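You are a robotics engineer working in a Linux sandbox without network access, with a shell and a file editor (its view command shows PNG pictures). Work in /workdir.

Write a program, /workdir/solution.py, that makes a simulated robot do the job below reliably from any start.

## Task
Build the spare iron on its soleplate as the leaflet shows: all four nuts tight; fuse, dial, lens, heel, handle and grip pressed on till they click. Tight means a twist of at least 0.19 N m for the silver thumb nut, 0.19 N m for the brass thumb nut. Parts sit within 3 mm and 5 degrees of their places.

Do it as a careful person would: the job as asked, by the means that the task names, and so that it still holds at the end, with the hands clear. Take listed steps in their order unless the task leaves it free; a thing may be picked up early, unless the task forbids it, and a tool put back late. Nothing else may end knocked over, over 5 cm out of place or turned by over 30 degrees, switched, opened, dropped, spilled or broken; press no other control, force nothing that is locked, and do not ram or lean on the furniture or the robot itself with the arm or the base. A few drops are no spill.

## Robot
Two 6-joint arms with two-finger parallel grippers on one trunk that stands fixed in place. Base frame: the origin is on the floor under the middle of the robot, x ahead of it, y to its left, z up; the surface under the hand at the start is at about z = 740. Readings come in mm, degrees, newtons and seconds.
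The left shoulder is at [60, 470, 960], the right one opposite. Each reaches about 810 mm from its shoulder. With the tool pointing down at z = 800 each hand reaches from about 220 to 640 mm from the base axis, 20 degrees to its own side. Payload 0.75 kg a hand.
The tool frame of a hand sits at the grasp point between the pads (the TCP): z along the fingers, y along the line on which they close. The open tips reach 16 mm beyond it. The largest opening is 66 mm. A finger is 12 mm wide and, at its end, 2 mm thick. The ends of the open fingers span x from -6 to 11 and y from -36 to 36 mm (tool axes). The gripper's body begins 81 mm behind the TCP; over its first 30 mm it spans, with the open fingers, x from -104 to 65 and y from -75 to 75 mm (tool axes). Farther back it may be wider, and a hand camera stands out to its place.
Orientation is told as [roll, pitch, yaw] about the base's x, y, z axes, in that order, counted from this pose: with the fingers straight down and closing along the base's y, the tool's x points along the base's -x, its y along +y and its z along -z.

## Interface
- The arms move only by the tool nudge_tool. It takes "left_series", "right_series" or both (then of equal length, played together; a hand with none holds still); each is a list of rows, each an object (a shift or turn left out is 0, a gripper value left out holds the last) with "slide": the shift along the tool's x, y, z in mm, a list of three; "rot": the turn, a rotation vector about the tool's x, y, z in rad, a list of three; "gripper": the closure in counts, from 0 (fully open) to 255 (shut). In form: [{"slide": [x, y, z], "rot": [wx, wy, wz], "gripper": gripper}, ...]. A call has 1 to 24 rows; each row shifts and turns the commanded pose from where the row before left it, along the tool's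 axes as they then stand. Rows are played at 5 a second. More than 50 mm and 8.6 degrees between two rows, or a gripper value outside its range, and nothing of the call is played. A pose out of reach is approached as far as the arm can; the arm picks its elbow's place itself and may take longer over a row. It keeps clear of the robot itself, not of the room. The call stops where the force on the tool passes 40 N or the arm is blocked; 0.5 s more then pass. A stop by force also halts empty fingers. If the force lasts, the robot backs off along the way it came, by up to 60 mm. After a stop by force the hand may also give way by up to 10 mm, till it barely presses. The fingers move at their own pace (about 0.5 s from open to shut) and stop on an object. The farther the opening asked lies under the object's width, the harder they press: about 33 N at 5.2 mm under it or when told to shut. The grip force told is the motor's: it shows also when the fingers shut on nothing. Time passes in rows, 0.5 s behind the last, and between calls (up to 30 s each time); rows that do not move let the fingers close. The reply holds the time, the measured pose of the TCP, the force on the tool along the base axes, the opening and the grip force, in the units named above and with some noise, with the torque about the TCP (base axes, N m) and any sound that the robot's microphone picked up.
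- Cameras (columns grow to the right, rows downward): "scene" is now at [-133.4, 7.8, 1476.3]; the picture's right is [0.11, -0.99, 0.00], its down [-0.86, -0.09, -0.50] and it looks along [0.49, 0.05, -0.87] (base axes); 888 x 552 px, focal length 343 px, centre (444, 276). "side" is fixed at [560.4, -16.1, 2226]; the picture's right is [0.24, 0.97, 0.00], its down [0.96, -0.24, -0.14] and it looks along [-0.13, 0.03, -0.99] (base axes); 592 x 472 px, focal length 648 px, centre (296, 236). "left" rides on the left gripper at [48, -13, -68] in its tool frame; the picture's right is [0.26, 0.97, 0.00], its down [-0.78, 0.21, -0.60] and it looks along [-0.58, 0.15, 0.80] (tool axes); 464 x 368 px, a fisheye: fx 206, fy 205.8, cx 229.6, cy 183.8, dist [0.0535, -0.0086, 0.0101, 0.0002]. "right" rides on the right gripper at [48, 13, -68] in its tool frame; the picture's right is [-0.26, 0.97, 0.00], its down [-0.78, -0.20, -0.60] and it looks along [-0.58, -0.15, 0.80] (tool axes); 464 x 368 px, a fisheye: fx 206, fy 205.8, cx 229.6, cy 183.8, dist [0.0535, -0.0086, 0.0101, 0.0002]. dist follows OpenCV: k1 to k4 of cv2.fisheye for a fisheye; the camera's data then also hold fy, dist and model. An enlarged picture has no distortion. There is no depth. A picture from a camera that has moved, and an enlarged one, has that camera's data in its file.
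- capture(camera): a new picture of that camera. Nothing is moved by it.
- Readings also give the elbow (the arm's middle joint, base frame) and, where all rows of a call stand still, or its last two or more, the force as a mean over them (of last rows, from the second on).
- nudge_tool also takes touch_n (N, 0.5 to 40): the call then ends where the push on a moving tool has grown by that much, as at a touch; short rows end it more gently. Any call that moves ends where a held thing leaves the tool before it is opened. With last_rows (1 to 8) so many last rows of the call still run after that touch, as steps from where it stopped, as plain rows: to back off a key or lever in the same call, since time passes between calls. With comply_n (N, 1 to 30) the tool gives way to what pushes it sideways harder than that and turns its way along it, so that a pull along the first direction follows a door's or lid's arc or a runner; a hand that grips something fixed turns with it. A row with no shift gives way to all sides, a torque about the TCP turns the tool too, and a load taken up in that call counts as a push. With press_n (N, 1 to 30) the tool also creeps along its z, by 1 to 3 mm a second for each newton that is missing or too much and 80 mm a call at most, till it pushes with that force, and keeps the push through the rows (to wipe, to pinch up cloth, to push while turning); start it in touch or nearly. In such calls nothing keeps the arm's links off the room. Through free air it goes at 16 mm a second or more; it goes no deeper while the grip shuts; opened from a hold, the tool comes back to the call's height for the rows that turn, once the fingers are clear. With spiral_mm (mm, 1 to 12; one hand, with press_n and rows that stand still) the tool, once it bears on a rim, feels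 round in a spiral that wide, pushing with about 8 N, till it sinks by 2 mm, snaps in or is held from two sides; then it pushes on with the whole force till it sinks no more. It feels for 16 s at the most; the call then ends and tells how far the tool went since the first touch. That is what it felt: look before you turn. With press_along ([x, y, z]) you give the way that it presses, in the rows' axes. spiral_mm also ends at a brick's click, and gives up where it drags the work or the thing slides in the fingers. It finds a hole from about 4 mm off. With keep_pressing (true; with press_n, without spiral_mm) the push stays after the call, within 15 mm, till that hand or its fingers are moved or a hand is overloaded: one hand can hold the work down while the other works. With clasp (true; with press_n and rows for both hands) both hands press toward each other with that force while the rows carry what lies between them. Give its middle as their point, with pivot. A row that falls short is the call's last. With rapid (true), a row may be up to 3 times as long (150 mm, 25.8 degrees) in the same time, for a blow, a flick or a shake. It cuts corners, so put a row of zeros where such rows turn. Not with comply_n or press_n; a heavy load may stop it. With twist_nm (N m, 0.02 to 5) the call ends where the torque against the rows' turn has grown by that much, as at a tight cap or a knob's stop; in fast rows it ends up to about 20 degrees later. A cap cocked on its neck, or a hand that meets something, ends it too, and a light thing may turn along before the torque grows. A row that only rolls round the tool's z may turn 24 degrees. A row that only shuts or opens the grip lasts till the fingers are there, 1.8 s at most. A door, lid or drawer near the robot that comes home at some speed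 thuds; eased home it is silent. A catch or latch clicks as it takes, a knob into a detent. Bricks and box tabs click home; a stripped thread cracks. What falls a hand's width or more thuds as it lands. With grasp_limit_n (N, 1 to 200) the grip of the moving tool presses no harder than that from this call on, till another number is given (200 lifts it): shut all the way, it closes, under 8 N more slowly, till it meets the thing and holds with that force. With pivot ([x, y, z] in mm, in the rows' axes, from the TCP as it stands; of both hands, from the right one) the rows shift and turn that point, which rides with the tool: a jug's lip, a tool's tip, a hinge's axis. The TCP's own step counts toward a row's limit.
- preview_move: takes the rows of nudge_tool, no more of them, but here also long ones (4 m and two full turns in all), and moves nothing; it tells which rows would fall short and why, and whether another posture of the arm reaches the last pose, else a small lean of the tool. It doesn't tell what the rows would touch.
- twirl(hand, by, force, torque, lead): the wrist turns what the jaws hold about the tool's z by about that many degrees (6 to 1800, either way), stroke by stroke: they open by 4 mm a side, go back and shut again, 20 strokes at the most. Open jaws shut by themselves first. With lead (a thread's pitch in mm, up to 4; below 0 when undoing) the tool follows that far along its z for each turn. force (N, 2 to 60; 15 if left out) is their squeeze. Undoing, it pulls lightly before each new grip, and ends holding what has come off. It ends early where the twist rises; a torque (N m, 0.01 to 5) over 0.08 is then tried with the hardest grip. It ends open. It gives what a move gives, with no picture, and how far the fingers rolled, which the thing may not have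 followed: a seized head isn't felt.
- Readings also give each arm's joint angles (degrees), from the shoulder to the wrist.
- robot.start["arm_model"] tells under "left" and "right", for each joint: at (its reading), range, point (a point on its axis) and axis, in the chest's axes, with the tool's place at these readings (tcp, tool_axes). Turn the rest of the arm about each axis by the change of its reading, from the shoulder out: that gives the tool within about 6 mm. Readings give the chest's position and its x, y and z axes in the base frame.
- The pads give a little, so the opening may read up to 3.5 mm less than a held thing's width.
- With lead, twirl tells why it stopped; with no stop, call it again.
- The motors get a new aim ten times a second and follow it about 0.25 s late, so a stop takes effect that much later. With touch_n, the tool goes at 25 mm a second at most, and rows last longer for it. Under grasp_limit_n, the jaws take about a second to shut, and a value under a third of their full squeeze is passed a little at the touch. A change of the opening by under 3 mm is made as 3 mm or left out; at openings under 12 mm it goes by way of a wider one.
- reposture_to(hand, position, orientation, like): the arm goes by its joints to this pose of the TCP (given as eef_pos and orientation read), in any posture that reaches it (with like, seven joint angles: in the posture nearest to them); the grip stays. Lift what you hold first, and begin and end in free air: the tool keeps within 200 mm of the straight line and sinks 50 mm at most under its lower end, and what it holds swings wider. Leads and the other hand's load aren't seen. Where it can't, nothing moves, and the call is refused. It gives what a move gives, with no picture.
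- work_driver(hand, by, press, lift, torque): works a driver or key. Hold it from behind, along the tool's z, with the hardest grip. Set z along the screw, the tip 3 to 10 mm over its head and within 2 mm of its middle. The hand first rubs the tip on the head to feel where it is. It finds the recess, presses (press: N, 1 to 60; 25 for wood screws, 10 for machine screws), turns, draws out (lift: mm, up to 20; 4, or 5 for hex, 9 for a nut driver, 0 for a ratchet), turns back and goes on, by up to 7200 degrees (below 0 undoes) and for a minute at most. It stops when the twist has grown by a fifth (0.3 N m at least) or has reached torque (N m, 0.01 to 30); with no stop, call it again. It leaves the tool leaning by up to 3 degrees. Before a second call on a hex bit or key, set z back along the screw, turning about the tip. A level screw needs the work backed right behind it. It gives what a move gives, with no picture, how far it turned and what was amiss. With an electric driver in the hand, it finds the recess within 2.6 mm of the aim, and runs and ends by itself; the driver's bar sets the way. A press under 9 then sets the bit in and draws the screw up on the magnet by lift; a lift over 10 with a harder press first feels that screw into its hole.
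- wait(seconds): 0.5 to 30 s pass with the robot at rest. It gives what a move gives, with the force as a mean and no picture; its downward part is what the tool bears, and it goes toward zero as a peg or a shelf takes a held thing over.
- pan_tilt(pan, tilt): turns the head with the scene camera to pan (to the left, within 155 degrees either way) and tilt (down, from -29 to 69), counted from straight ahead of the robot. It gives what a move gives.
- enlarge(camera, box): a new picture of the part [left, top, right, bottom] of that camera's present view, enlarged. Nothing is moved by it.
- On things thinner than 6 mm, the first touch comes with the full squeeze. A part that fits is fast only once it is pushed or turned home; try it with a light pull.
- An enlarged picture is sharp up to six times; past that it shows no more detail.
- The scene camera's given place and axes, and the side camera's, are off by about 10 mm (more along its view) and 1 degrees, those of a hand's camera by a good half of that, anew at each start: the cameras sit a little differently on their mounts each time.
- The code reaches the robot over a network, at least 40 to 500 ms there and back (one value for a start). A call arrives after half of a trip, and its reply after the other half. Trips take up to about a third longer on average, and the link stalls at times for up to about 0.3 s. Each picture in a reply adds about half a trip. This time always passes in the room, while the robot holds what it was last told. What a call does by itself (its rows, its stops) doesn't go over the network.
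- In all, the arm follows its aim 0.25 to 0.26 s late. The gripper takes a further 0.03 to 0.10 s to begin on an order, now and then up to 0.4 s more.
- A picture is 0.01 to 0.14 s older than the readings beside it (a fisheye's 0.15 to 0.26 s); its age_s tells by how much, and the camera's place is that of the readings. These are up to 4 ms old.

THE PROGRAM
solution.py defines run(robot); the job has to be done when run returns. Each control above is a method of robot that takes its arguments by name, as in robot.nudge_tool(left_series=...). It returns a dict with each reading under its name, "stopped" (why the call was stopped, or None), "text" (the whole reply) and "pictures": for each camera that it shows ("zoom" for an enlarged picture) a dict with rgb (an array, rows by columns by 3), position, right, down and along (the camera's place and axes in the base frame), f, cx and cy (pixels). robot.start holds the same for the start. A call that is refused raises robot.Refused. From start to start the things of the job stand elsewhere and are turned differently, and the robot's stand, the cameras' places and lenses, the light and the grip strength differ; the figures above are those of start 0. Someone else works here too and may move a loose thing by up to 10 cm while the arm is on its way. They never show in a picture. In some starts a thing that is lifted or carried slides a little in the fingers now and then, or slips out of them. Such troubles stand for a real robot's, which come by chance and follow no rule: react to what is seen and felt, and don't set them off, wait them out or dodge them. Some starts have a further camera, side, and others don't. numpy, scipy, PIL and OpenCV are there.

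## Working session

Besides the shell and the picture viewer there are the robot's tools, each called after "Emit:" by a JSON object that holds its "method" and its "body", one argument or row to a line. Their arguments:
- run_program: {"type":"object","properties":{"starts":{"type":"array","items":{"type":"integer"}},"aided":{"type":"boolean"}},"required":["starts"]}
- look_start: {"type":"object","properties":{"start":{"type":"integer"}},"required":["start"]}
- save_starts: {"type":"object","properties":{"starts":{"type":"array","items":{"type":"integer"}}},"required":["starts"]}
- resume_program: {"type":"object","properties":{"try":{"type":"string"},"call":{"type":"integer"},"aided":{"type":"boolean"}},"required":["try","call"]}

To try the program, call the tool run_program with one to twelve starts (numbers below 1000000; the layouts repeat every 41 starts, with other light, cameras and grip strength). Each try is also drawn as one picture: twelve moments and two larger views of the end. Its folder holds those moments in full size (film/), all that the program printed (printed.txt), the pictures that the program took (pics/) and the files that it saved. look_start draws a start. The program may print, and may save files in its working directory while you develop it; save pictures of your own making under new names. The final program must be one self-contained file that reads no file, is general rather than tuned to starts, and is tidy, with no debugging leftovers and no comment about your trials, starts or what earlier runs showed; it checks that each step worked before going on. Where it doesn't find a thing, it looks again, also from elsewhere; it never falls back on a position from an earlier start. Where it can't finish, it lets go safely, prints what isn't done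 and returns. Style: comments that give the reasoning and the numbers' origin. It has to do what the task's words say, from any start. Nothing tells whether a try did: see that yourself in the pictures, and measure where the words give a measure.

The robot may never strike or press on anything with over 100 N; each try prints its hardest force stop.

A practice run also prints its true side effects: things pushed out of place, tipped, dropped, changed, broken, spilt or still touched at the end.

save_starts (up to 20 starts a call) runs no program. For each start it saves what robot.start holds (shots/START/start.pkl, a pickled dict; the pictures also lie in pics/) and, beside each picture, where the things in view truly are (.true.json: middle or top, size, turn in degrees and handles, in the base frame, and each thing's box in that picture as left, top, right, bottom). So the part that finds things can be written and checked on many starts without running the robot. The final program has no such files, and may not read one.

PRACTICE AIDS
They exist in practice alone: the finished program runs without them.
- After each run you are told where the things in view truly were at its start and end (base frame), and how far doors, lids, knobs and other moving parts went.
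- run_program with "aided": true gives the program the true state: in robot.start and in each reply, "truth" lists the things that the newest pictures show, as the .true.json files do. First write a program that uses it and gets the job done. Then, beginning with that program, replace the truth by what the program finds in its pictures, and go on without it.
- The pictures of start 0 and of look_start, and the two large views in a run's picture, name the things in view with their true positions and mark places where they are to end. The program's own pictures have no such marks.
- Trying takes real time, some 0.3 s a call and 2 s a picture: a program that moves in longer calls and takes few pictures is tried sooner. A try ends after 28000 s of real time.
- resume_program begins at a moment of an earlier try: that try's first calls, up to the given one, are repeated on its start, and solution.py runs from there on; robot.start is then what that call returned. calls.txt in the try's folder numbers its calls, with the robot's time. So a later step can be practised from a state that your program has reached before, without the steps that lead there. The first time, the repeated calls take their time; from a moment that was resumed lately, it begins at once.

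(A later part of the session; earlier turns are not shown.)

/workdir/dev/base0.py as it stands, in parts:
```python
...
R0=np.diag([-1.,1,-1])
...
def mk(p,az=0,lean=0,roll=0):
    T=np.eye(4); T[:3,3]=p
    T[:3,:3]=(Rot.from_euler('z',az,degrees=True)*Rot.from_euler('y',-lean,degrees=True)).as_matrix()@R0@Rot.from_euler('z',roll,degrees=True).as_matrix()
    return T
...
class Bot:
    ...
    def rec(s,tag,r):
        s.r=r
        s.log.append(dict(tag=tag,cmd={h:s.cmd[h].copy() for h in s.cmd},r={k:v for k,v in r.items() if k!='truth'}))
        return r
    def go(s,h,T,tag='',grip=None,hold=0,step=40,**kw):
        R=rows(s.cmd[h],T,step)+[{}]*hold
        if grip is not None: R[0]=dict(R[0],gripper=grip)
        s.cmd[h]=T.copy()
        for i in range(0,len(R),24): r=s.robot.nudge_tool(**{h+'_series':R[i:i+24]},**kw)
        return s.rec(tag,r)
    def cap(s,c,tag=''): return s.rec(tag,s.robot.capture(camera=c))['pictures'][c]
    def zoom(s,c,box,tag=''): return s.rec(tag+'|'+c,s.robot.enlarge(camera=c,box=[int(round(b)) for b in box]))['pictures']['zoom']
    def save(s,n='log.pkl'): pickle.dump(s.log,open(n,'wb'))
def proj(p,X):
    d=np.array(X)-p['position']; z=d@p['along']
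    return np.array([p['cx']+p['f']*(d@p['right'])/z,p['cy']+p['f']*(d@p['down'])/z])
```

View /workdir/pics/m.png

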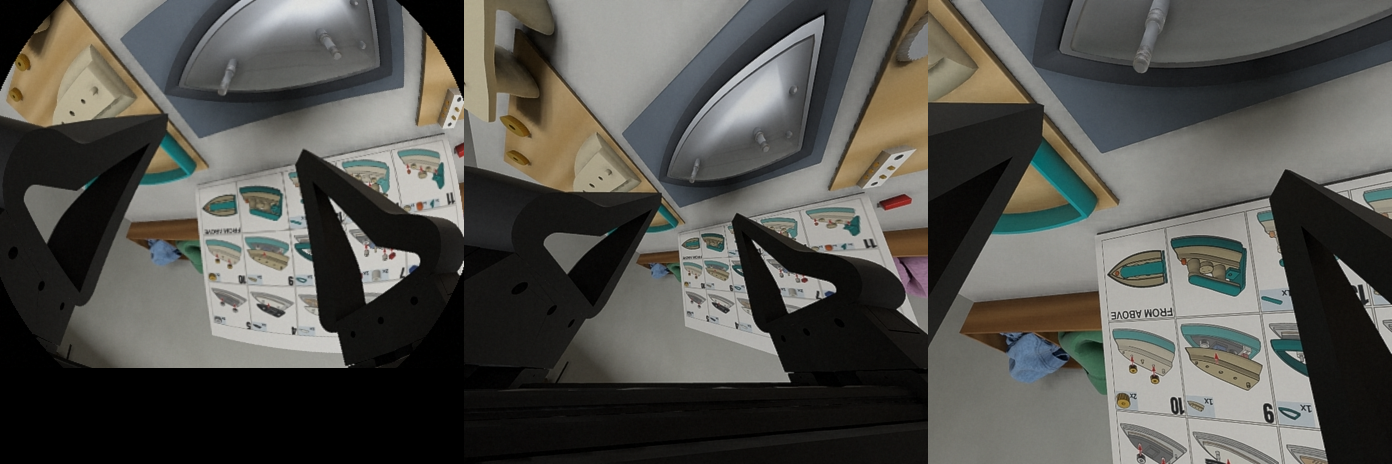

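View /workdir/pics/m1.png

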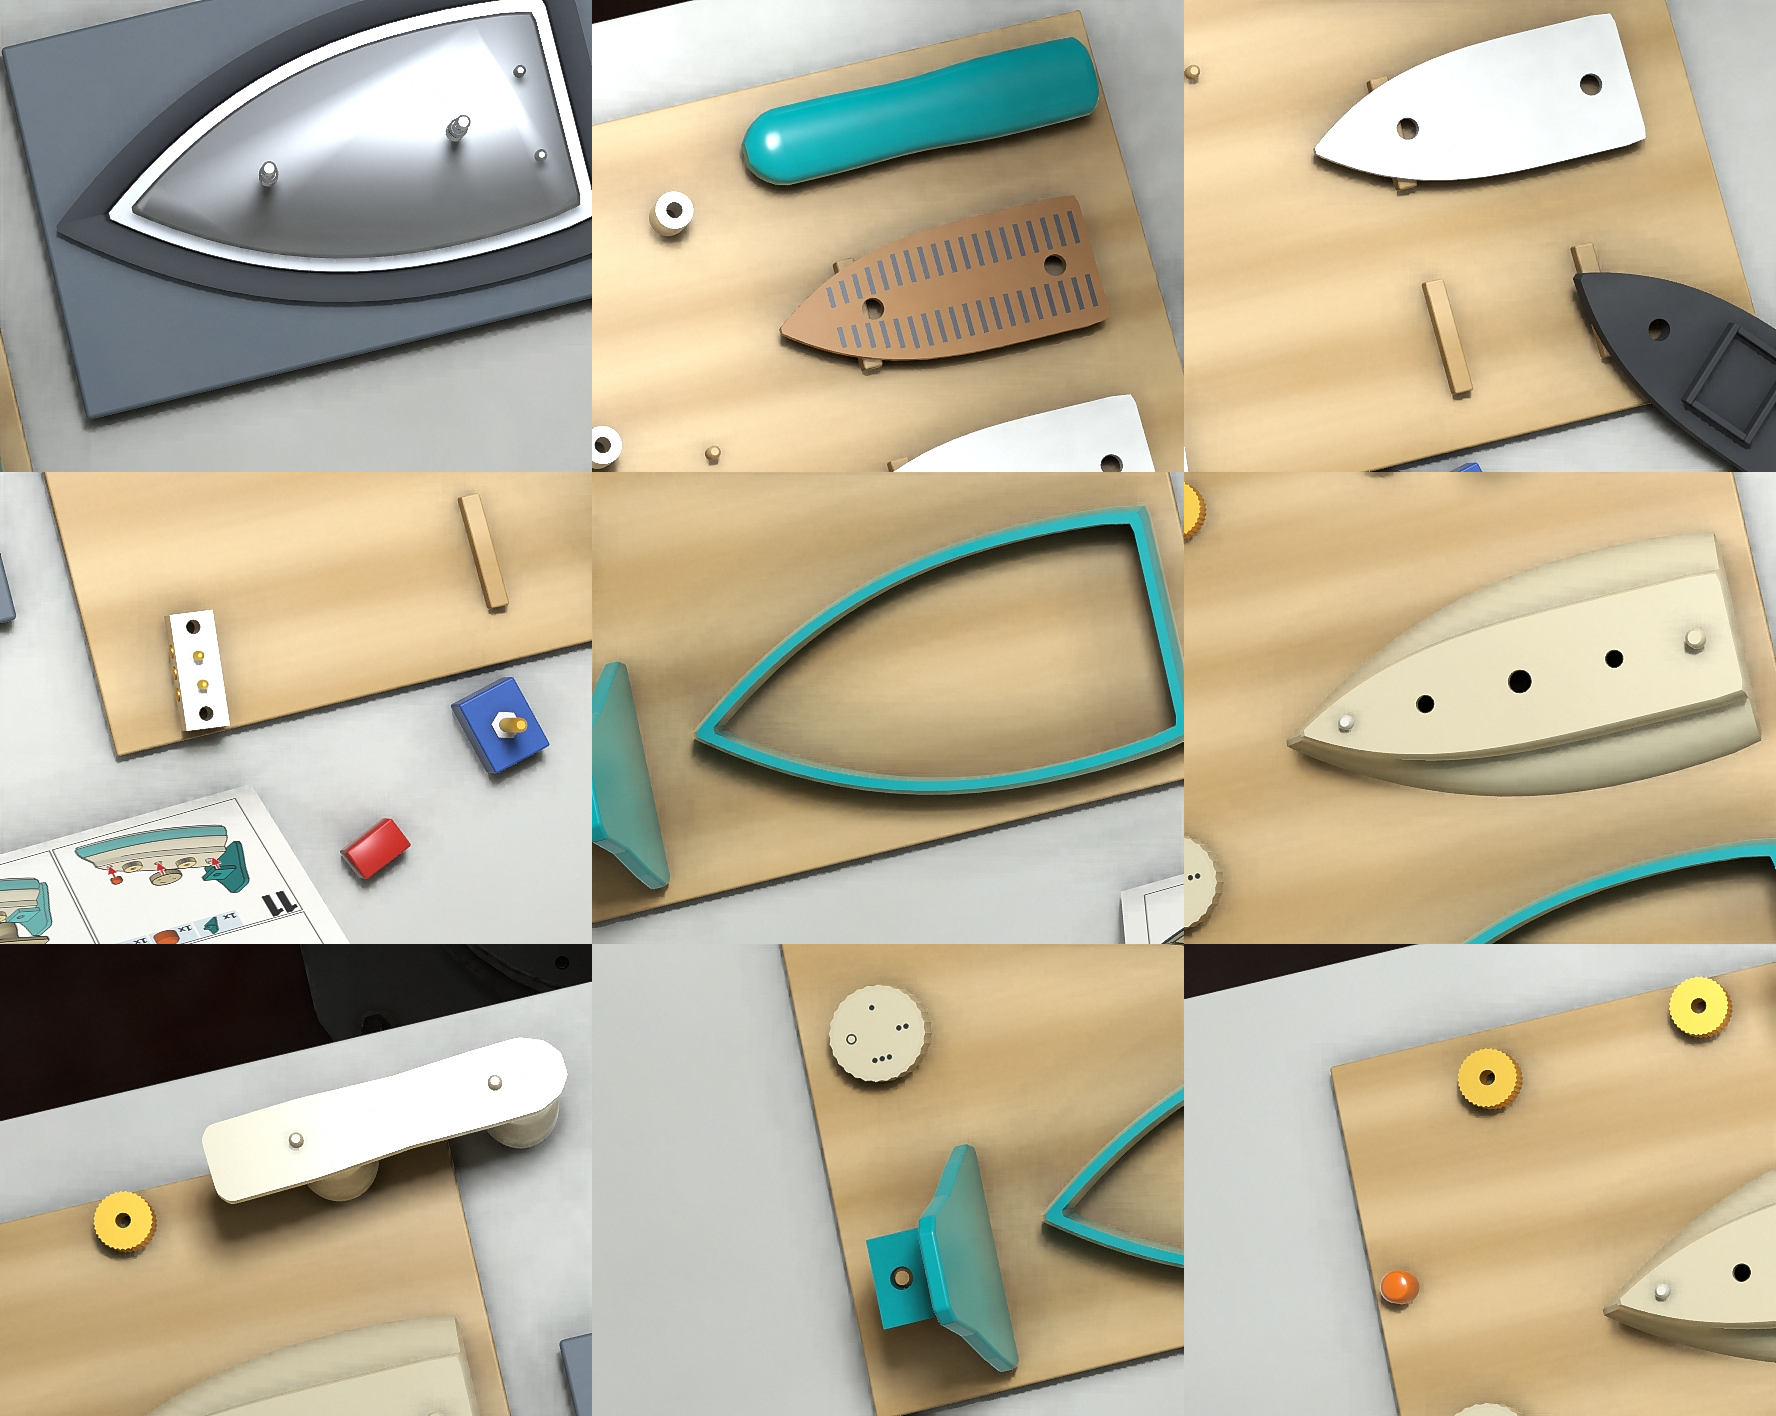

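```bash
cd /workdir; python3 -c "
import pickle,numpy as np
for i in range(0,40,4):
    d=pickle.load(open(f'shots/{i}/start.pkl','rb')); p=d['pictures']
    print(i,p['scene']['f'],p['scene']['rgb'].shape,p['scene']['position'],d['head pan, tilt'],p['left']['f'],p['left']['cx'],p['left']['cy'],p['left']['dist'],p['right']['f'],p['left']['rgb'].shape,d['left_orientation'],d['left_eef_pos'])
"
cat > dev/e2.py <<'EOF'
def run(robot):
    b=Bot(robot)
    tr=robot.start['truth']
    for h in b.cmd: b.cmd[h][:3,:3]=R0
    for h,s in (('left',1),('right',-1)):
        b.go(h,mk([230,520*s,1050]))
    b.rec('pt',robot.pan_tilt(pan=0,tilt=50))
    sc=b.cap('scene','scene')
    tr=b.r['truth']; pickle.dump(tr,open('truth.pkl','wb'))
    e=np.array([t for t in tr if 'element' in t['name']][0]['centre']); J=np.array([e[0]+100,e[1]-375,760])
    c=proj(sc,J+[-20,30,0])
    for dy in (-46,46):
        for dx in (-222,-74,74,222):
            if abs(dx)>100 and False: continue
            b.zoom('scene',[c[0]+dx-74,c[1]+dy-46,c[0]+dx+74,c[1]+dy+46],'survey')
    for h,s in (('left',1),('right',-1)):
        S=np.array([60,470*s])
        for P,lean,daz in ((J+[-90,330*s,130],0,0),(J+[0,250*s,110],15,0),(J+[-30,40*s,100],30,0),(J+[0,20*s,85],40,15*s),(J+[-20,40*s,100],35,-25*s)):
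            d=P[:2]-S; az=np.degrees(np.arctan2(d[1],d[0]))
            while np.linalg.norm((lambda T:T[:3,3]-200*T[:3,2])(mk(P,az+daz,lean))-[*S,960])>592: P=P-[*(d/np.linalg.norm(d)*5),0]
            b.go(h,mk(P,az+daz,lean),hold=3)
            b.cap(h,'hand')
        b.go(h,mk([230,520*s,1050]))
    b.save()
EOF
cat dev/base0.py dev/e2.py > solution.py
```

```text
0 342.7 (552, 888, 3) [-133.4    7.8 1476.3] [6.1, 60.2] 206.0 229.6 183.8 [ 0.0535 -0.0086  0.0101  0.0002] 206.0 (368, 464, 3) [0.6, 0.4, 0.0] [338.7, 103.6, 1009.8]
4 393.4 (552, 888, 3) [-116.9    1.6 1495.5] [1.0, 46.8] 206.0 229.6 183.8 [ 0.0535 -0.0086  0.0101  0.0002] 206.0 (368, 464, 3) [0.5, 0.5, 0.0] [372.0, 191.2, 1028.1]
8 334.0 (552, 888, 3) [-128.1   -3.7 1481.3] [-2.7, 56.4] 206.0 229.6 183.8 [ 0.0535 -0.0086  0.0101  0.0002] 206.0 (368, 464, 3) [0.6, 0.6, -0.1] [348.1, 60.4, 965.1]
12 333.7 (552, 888, 3) [-129.7   -6.7 1479.9] [-4.9, 57.4] 206.0 229.6 183.8 [ 0.0535 -0.0086  0.0101  0.0002] 206.0 (368, 464, 3) [0.7, 0.4, -0.1] [280.2, 74.9, 1059.3]
16 378.9 (552, 888, 3) [-1.2260e+02 -1.0000e-01  1.4874e+03] [-0.1, 52.1] 206.0 229.6 183.8 [ 0.0535 -0.0086  0.0101  0.0002] 206.0 (368, 464, 3) [0.6, 0.4, 0.0] [327.2, 135.9, 1021.7]
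20 422.6 (552, 888, 3) [-118.     4.7 1494.1] [3.0, 47.7] 206.0 229.6 183.8 [ 0.0535 -0.0086  0.0101  0.0002] 206.0 (368, 464, 3) [0.7, 0.5, -0.1] [341.2, 94.8, 1012.7]
24 344.0 (552, 888, 3) [-131.    -8.9 1478.8] [-6.6, 58.3] 206.0 229.6 183.8 [ 0.0535 -0.0086  0.0101  0.0002] 206.0 (368, 464, 3) [0.6, 0.5, -0.1] [342.7, 89.7, 1003.0]
28 381.8 (552, 888, 3) [-114.3   10.2 1500.5] [6.3, 43.7] 206.0 229.6 183.8 [ 0.0535 -0.0086  0.0101  0.0002] 206.0 (368, 464, 3) [0.7, 0.5, -0.1] [349.8, 53.7, 1006.6]
32 373.2 (552, 888, 3) [-129.5   20.4 1482.7] [14.8, 55.4] 206.0 229.6 183.8 [ 0.0535 -0.0086  0.0101  0.0002] 206.0 (368, 464, 3) [0.3, 0.5, 0.1] [398.6, 300.0, 1062.6]
36 332.3 (552, 888, 3) [-129.3   -9.9 1480.6] [-7.3, 56.9] 206.0 229.6 183.8 [ 0.0535 -0.0086  0.0101  0.0002] 206.0 (368, 464, 3) [0.6, 0.4, -0.1] [344.0, 85.5, 1018.5]
```

Emit:
{"method": "run_program", "body": {
  "starts": [0,1,2,3,4,5],
  "aided": true
}}

```text
start 0: the program ran to its end; ended at 37 s after 34 calls; force stops 0; side effects: none; picture: runs/006_start0/film.png
truly, at the start (base frame, mm): brown heating element middle [402.0, 399.0, 758.0], turned -90.0 degrees; white insulating plate middle [490.0, 399.0, 758.0], turned -90.0 degrees; black pressure plate middle [616.0, 468.0, 758.0], turned -137.0 degrees; white spacer middle [342.0, 298.0, 756.0], turned -132.0 degrees; white spacer middle [432.0, 243.0, 756.0], turned 146.0 degrees; blue thermostat middle [650.0, 353.0, 760.0], turned 104.0 degrees; white terminal block middle [598.0, 235.0, 758.0], turned -96.0 degrees; teal skirt middle [560.0, -228.0, 760.0], turned -90.0 degrees; cream hood middle [424.0, -225.0, 767.0], turned -90.0 degrees; silver thumb nut middle [426.0, 520.0, 745.0], turned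 -102.0 degrees; silver thumb nut middle [478.0, 209.0, 753.0], turned 37.0 degrees; red fuse middle [687.0, 290.0, 747.0], turned 23.0 degrees; brass thumb nut middle [317.0, -348.0, 753.0], turned 31.0 degrees; brass thumb nut middle [308.0, -255.0, 753.0], turned -27.0 degrees; heat dial middle [470.0, -380.0, 754.0], turned -90.0 degrees; orange lamp lens middle [394.0, -403.0, 754.0], turned -134.0 degrees
truly, at the end (base frame, mm): brown heating element middle [402.0, 399.0, 758.0], turned -90.0 degrees; white insulating plate middle [490.0, 399.0, 758.0], turned -90.0 degrees; black pressure plate middle [616.0, 468.0, 758.0], turned -137.0 degrees; white spacer middle [342.0, 298.0, 756.0], turned -132.0 degrees; white spacer middle [432.0, 243.0, 756.0], turned 146.0 degrees; blue thermostat middle [650.0, 353.0, 760.0], turned 104.0 degrees; white terminal block middle [598.0, 235.0, 758.0], turned -96.0 degrees; teal skirt middle [560.0, -228.0, 760.0], turned -90.0 degrees; cream hood middle [424.0, -225.0, 767.0], turned -90.0 degrees; silver thumb nut middle [426.0, 520.0, 745.0], turned -102.0 degrees; silver thumb nut middle [478.0, 209.0, 753.0], turned 37.0 degrees; red fuse middle [687.0, 290.0, 747.0], turned 23.0 degrees; brass thumb nut middle [317.0, -348.0, 753.0], turned 31.0 degrees; brass thumb nut middle [308.0, -255.0, 753.0], turned -27.0 degrees; heat dial middle [470.0, -380.0, 754.0], turned -90.0 degrees; orange lamp lens middle [394.0, -403.0, 754.0], turned -134.0 degrees

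start 1: the program ran to its end; ended at 44 s after 34 calls; force stops 0; side effects: none; picture: runs/006_start1/film.png
truly, at the start (base frame, mm): brown heating element middle [402.0, 449.0, 758.0], turned -90.0 degrees; white insulating plate middle [490.0, 449.0, 758.0], turned -90.0 degrees; black pressure plate middle [638.0, 454.0, 757.0], turned 145.0 degrees; white spacer middle [402.0, 559.0, 747.0], turned 3.0 degrees; white spacer middle [456.0, 295.0, 756.0], turned -37.0 degrees; blue thermostat middle [578.0, 340.0, 768.0], turned -90.0 degrees; white terminal block middle [528.0, 283.0, 758.0], turned -172.0 degrees; teal skirt middle [574.0, -158.0, 760.0], turned 88.0 degrees; cream hood middle [424.0, -175.0, 767.0], turned -90.0 degrees; silver thumb nut middle [333.0, 317.0, 753.0], turned 126.0 degrees; silver thumb nut middle [399.0, 286.0, 753.0], turned 115.0 degrees; red fuse middle [508.0, 340.0, 755.0], turned -90.0 degrees; brass thumb nut middle [298.0, -373.0, 750.0], turned -92.0 degrees; brass thumb nut middle [307.0, -253.0, 753.0], turned 174.0 degrees; heat dial middle [470.0, -330.0, 754.0], turned -90.0 degrees; orange lamp lens middle [371.0, -315.0, 754.0], turned -67.0 degrees
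truly, at the end (base frame, mm): brown heating element middle [402.0, 449.0, 758.0], turned -90.0 degrees; white insulating plate middle [490.0, 449.0, 758.0], turned -90.0 degrees; black pressure plate middle [638.0, 454.0, 757.0], turned 145.0 degrees; white spacer middle [402.0, 559.0, 747.0], turned 3.0 degrees; white spacer middle [456.0, 295.0, 756.0], turned -37.0 degrees; blue thermostat middle [578.0, 340.0, 768.0], turned -90.0 degrees; white terminal block middle [528.0, 283.0, 758.0], turned -172.0 degrees; teal skirt middle [574.0, -158.0, 760.0], turned 88.0 degrees; cream hood middle [424.0, -175.0, 767.0], turned -90.0 degrees; silver thumb nut middle [333.0, 317.0, 753.0], turned 126.0 degrees; silver thumb nut middle [399.0, 286.0, 753.0], turned 115.0 degrees; red fuse middle [508.0, 340.0, 755.0], turned -90.0 degrees; brass thumb nut middle [298.0, -373.0, 750.0], turned -92.0 degrees; brass thumb nut middle [307.0, -253.0, 753.0], turned 174.0 degrees; heat dial middle [470.0, -330.0, 754.0], turned -90.0 degrees; orange lamp lens middle [371.0, -315.0, 754.0], turned -67.0 degrees

start 2: the program ran to its end; ended at 38 s after 34 calls; force stops 0; side effects: none; picture: runs/006_start2/film.png
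truly, at the start (base frame, mm): brown heating element middle [452.0, 349.0, 758.0], turned -90.0 degrees; white insulating plate middle [540.0, 349.0, 758.0], turned -90.0 degrees; black pressure plate middle [725.0, 379.0, 747.0], turned 80.0 degrees; white spacer middle [478.0, 218.0, 756.0], turned -111.0 degrees; white spacer middle [377.0, 151.0, 756.0], turned 100.0 degrees; blue thermostat middle [607.0, 282.0, 768.0], turned -72.0 degrees; white terminal block middle [647.0, 188.0, 758.0], turned -94.0 degrees; teal skirt middle [610.0, -278.0, 760.0], turned -90.0 degrees; cream hood middle [474.0, -275.0, 767.0], turned -90.0 degrees; silver thumb nut middle [435.0, 240.0, 753.0], turned -90.0 degrees; silver thumb nut middle [491.0, 142.0, 752.0], turned -177.0 degrees; red fuse middle [616.0, 474.0, 747.0], turned -123.0 degrees; brass thumb nut middle [375.0, -380.0, 753.0], turned -90.0 degrees; brass thumb nut middle [353.0, -424.0, 753.0], turned 132.0 degrees; heat dial middle [538.0, -419.0, 754.0], turned 97.0 degrees; orange lamp lens middle [448.0, -463.0, 754.0], turned -87.0 degrees
truly, at the end (base frame, mm): brown heating element middle [452.0, 349.0, 758.0], turned -90.0 degrees; white insulating plate middle [540.0, 349.0, 758.0], turned -90.0 degrees; black pressure plate middle [725.0, 379.0, 747.0], turned 80.0 degrees; white spacer middle [478.0, 218.0, 756.0], turned -111.0 degrees; white spacer middle [377.0, 151.0, 756.0], turned 100.0 degrees; blue thermostat middle [607.0, 282.0, 768.0], turned -72.0 degrees; white terminal block middle [647.0, 188.0, 758.0], turned -94.0 degrees; teal skirt middle [610.0, -278.0, 760.0], turned -90.0 degrees; cream hood middle [474.0, -275.0, 767.0], turned -90.0 degrees; silver thumb nut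 middle [435.0, 240.0, 753.0], turned -90.0 degrees; silver thumb nut middle [491.0, 142.0, 752.0], turned -177.0 degrees; red fuse middle [616.0, 474.0, 747.0], turned -123.0 degrees; brass thumb nut middle [375.0, -380.0, 753.0], turned -90.0 degrees; brass thumb nut middle [353.0, -424.0, 753.0], turned 132.0 degrees; heat dial middle [538.0, -419.0, 754.0], turned 97.0 degrees; orange lamp lens middle [448.0, -463.0, 754.0], turned -87.0 degrees

start 3: the program ran to its end; ended at 40 s after 34 calls; force stops 0; side effects: none; picture: runs/006_start3/film.png
truly, at the start (base frame, mm): brown heating element middle [394.0, 400.0, 758.0], turned -90.0 degrees; white insulating plate middle [482.0, 400.0, 758.0], turned -90.0 degrees; black pressure plate middle [581.0, 494.0, 756.0], turned 92.0 degrees; white spacer middle [355.0, 296.0, 756.0], turned 122.0 degrees; white spacer middle [326.0, 213.0, 756.0], turned -113.0 degrees; blue thermostat middle [658.0, 329.0, 760.0], turned -77.0 degrees; white terminal block middle [564.0, 231.0, 758.0], turned -90.0 degrees; teal skirt middle [560.0, -228.0, 760.0], turned -90.0 degrees; cream hood middle [424.0, -225.0, 767.0], turned -90.0 degrees; silver thumb nut middle [485.0, 502.0, 751.0], turned -150.0 degrees; silver thumb nut middle [465.0, 239.0, 753.0], turned 55.0 degrees; red fuse middle [571.0, 277.0, 755.0], turned 129.0 degrees; brass thumb nut middle [306.0, -331.0, 753.0], turned -107.0 degrees; brass thumb nut middle [325.0, -387.0, 753.0], turned -90.0 degrees; heat dial middle [487.0, -422.0, 752.0], turned 64.0 degrees; orange lamp lens middle [380.0, -370.0, 754.0], turned -124.0 degrees
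truly, at the end (base frame, mm): brown heating element middle [394.0, 400.0, 758.0], turned -90.0 degrees; white insulating plate middle [482.0, 400.0, 758.0], turned -90.0 degrees; black pressure plate middle [581.0, 494.0, 756.0], turned 92.0 degrees; white spacer middle [355.0, 296.0, 756.0], turned 122.0 degrees; white spacer middle [326.0, 213.0, 756.0], turned -113.0 degrees; blue thermostat middle [658.0, 329.0, 760.0], turned -77.0 degrees; white terminal block middle [564.0, 231.0, 758.0], turned -90.0 degrees; teal skirt middle [560.0, -228.0, 760.0], turned -90.0 degrees; cream hood middle [424.0, -225.0, 767.0], turned -90.0 degrees; silver thumb nut middle [485.0, 502.0, 751.0], turned -150.0 degrees; silver thumb nut middle [465.0, 239.0, 753.0], turned 55.0 degrees; red fuse middle [571.0, 277.0, 755.0], turned 129.0 degrees; brass thumb nut middle [306.0, -331.0, 753.0], turned -107.0 degrees; brass thumb nut middle [325.0, -387.0, 753.0], turned -90.0 degrees; heat dial middle [487.0, -422.0, 752.0], turned 64.0 degrees; orange lamp lens middle [380.0, -370.0, 754.0], turned -124.0 degrees

start 4: the program ran to its end; ended at 39 s after 34 calls; force stops 0; side effects: none; picture: runs/006_start4/film.png
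truly, at the start (base frame, mm): brown heating element middle [429.0, 504.0, 758.0], turned -89.0 degrees; white insulating plate middle [517.0, 506.0, 758.0], turned -89.0 degrees; black pressure plate middle [695.0, 495.0, 751.0], turned -45.0 degrees; white spacer middle [380.0, 406.0, 756.0], turned -179.0 degrees; white spacer middle [513.0, 305.0, 756.0], turned -163.0 degrees; blue thermostat middle [607.0, 398.0, 768.0], turned -89.0 degrees; white terminal block middle [567.0, 326.0, 758.0], turned -30.0 degrees; teal skirt middle [683.0, -146.0, 760.0], turned -5.0 degrees; cream hood middle [478.0, -142.0, 767.0], turned 95.0 degrees; silver thumb nut middle [435.0, 377.0, 753.0], turned -121.0 degrees; silver thumb nut middle [385.0, 317.0, 753.0], turned 141.0 degrees; red fuse middle [577.0, 443.0, 755.0], turned 90.0 degrees; brass thumb nut middle [375.0, -230.0, 753.0], turned -90.0 degrees; brass thumb nut middle [340.0, -291.0, 751.0], turned -109.0 degrees; heat dial middle [520.0, -280.0, 754.0], turned -90.0 degrees; orange lamp lens middle [477.0, -269.0, 754.0], turned -134.0 degrees
truly, at the end (base frame, mm): brown heating element middle [429.0, 504.0, 758.0], turned -89.0 degrees; white insulating plate middle [517.0, 506.0, 758.0], turned -89.0 degrees; black pressure plate middle [695.0, 495.0, 751.0], turned -45.0 degrees; white spacer middle [380.0, 406.0, 756.0], turned -179.0 degrees; white spacer middle [513.0, 305.0, 756.0], turned -163.0 degrees; blue thermostat middle [607.0, 398.0, 768.0], turned -89.0 degrees; white terminal block middle [567.0, 326.0, 758.0], turned -30.0 degrees; teal skirt middle [683.0, -146.0, 760.0], turned -5.0 degrees; cream hood middle [478.0, -142.0, 767.0], turned 95.0 degrees; silver thumb nut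 middle [435.0, 377.0, 753.0], turned -121.0 degrees; silver thumb nut middle [385.0, 317.0, 753.0], turned 141.0 degrees; red fuse middle [577.0, 443.0, 755.0], turned 90.0 degrees; brass thumb nut middle [375.0, -230.0, 753.0], turned -90.0 degrees; brass thumb nut middle [340.0, -291.0, 751.0], turned -109.0 degrees; heat dial middle [520.0, -280.0, 754.0], turned -90.0 degrees; orange lamp lens middle [477.0, -269.0, 754.0], turned -134.0 degrees

start 5: the program ran to its end; ended at 52 s after 34 calls; force stops 0; side effects: none; picture: runs/006_start5/film.png
truly, at the start (base frame, mm): brown heating element middle [402.0, 399.0, 758.0], turned -90.0 degrees; white insulating plate middle [490.0, 399.0, 758.0], turned -90.0 degrees; black pressure plate middle [608.0, 412.0, 761.0], turned -99.0 degrees; white spacer middle [418.0, 278.0, 756.0], turned 176.0 degrees; white spacer middle [271.0, 234.0, 747.0], turned 88.0 degrees; blue thermostat middle [509.0, 263.0, 768.0], turned 2.0 degrees; white terminal block middle [558.0, 209.0, 758.0], turned -64.0 degrees; teal skirt middle [560.0, -228.0, 760.0], turned -90.0 degrees; cream hood middle [424.0, -225.0, 767.0], turned -90.0 degrees; silver thumb nut middle [273.0, 386.0, 745.0], turned 78.0 degrees; silver thumb nut middle [341.0, 249.0, 753.0], turned 52.0 degrees; red fuse middle [665.0, 292.0, 747.0], turned -74.0 degrees; brass thumb nut middle [307.0, -335.0, 753.0], turned -150.0 degrees; brass thumb nut middle [309.0, -419.0, 752.0], turned 119.0 degrees; heat dial middle [455.0, -370.0, 754.0], turned 135.0 degrees; orange lamp lens middle [374.0, -411.0, 754.0], turned -54.0 degrees
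truly, at the end (base frame, mm): brown heating element middle [402.0, 399.0, 758.0], turned -90.0 degrees; white insulating plate middle [490.0, 399.0, 758.0], turned -90.0 degrees; black pressure plate middle [608.0, 412.0, 761.0], turned -99.0 degrees; white spacer middle [418.0, 278.0, 756.0], turned 176.0 degrees; white spacer middle [271.0, 234.0, 747.0], turned 88.0 degrees; blue thermostat middle [509.0, 263.0, 768.0], turned 2.0 degrees; white terminal block middle [558.0, 209.0, 758.0], turned -64.0 degrees; teal skirt middle [560.0, -228.0, 760.0], turned -90.0 degrees; cream hood middle [424.0, -225.0, 767.0], turned -90.0 degrees; silver thumb nut middle [273.0, 386.0, 745.0], turned 78.0 degrees; silver thumb nut middle [341.0, 249.0, 753.0], turned 52.0 degrees; red fuse middle [665.0, 292.0, 747.0], turned -74.0 degrees; brass thumb nut middle [307.0, -335.0, 753.0], turned -150.0 degrees; brass thumb nut middle [309.0, -419.0, 752.0], turned 119.0 degrees; heat dial middle [455.0, -370.0, 754.0], turned 135.0 degrees; orange lamp lens middle [374.0, -411.0, 754.0], turned -54.0 degrees
```

```bash
cd /workdir; ls runs; ls -la --time-style=full-iso runs/*/log.pkl runs/*/solution.py | awk '{print $7,$9}'
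```

```text
003_start1
004_start0
005_start0
006_start0
006_start1
006_start2
006_start3
006_start4
006_start5
23:44:59.176807620 runs/004_start0/solution.py
23:49:46.486291736 runs/005_start0/log.pkl
23:48:37.756117058 runs/005_start0/solution.py
23:54:59.726306711 runs/006_start0/log.pkl
23:54:11.945977989 runs/006_start0/solution.py
23:54:40.042305770 runs/006_start1/log.pkl
23:53:43.534899823 runs/006_start1/solution.py
23:54:34.154305488 runs/006_start2/log.pkl
23:53:42.138521432 runs/006_start2/solution.py
23:54:37.306305639 runs/006_start3/log.pkl
23:53:42.936297201 runs/006_start3/solution.py
23:55:00.582306752 runs/006_start4/log.pkl
23:54:10.942147233 runs/006_start4/solution.py
23:54:45.542306033 runs/006_start5/log.pkl
23:53:42.546756030 runs/006_start5/solution.py
```

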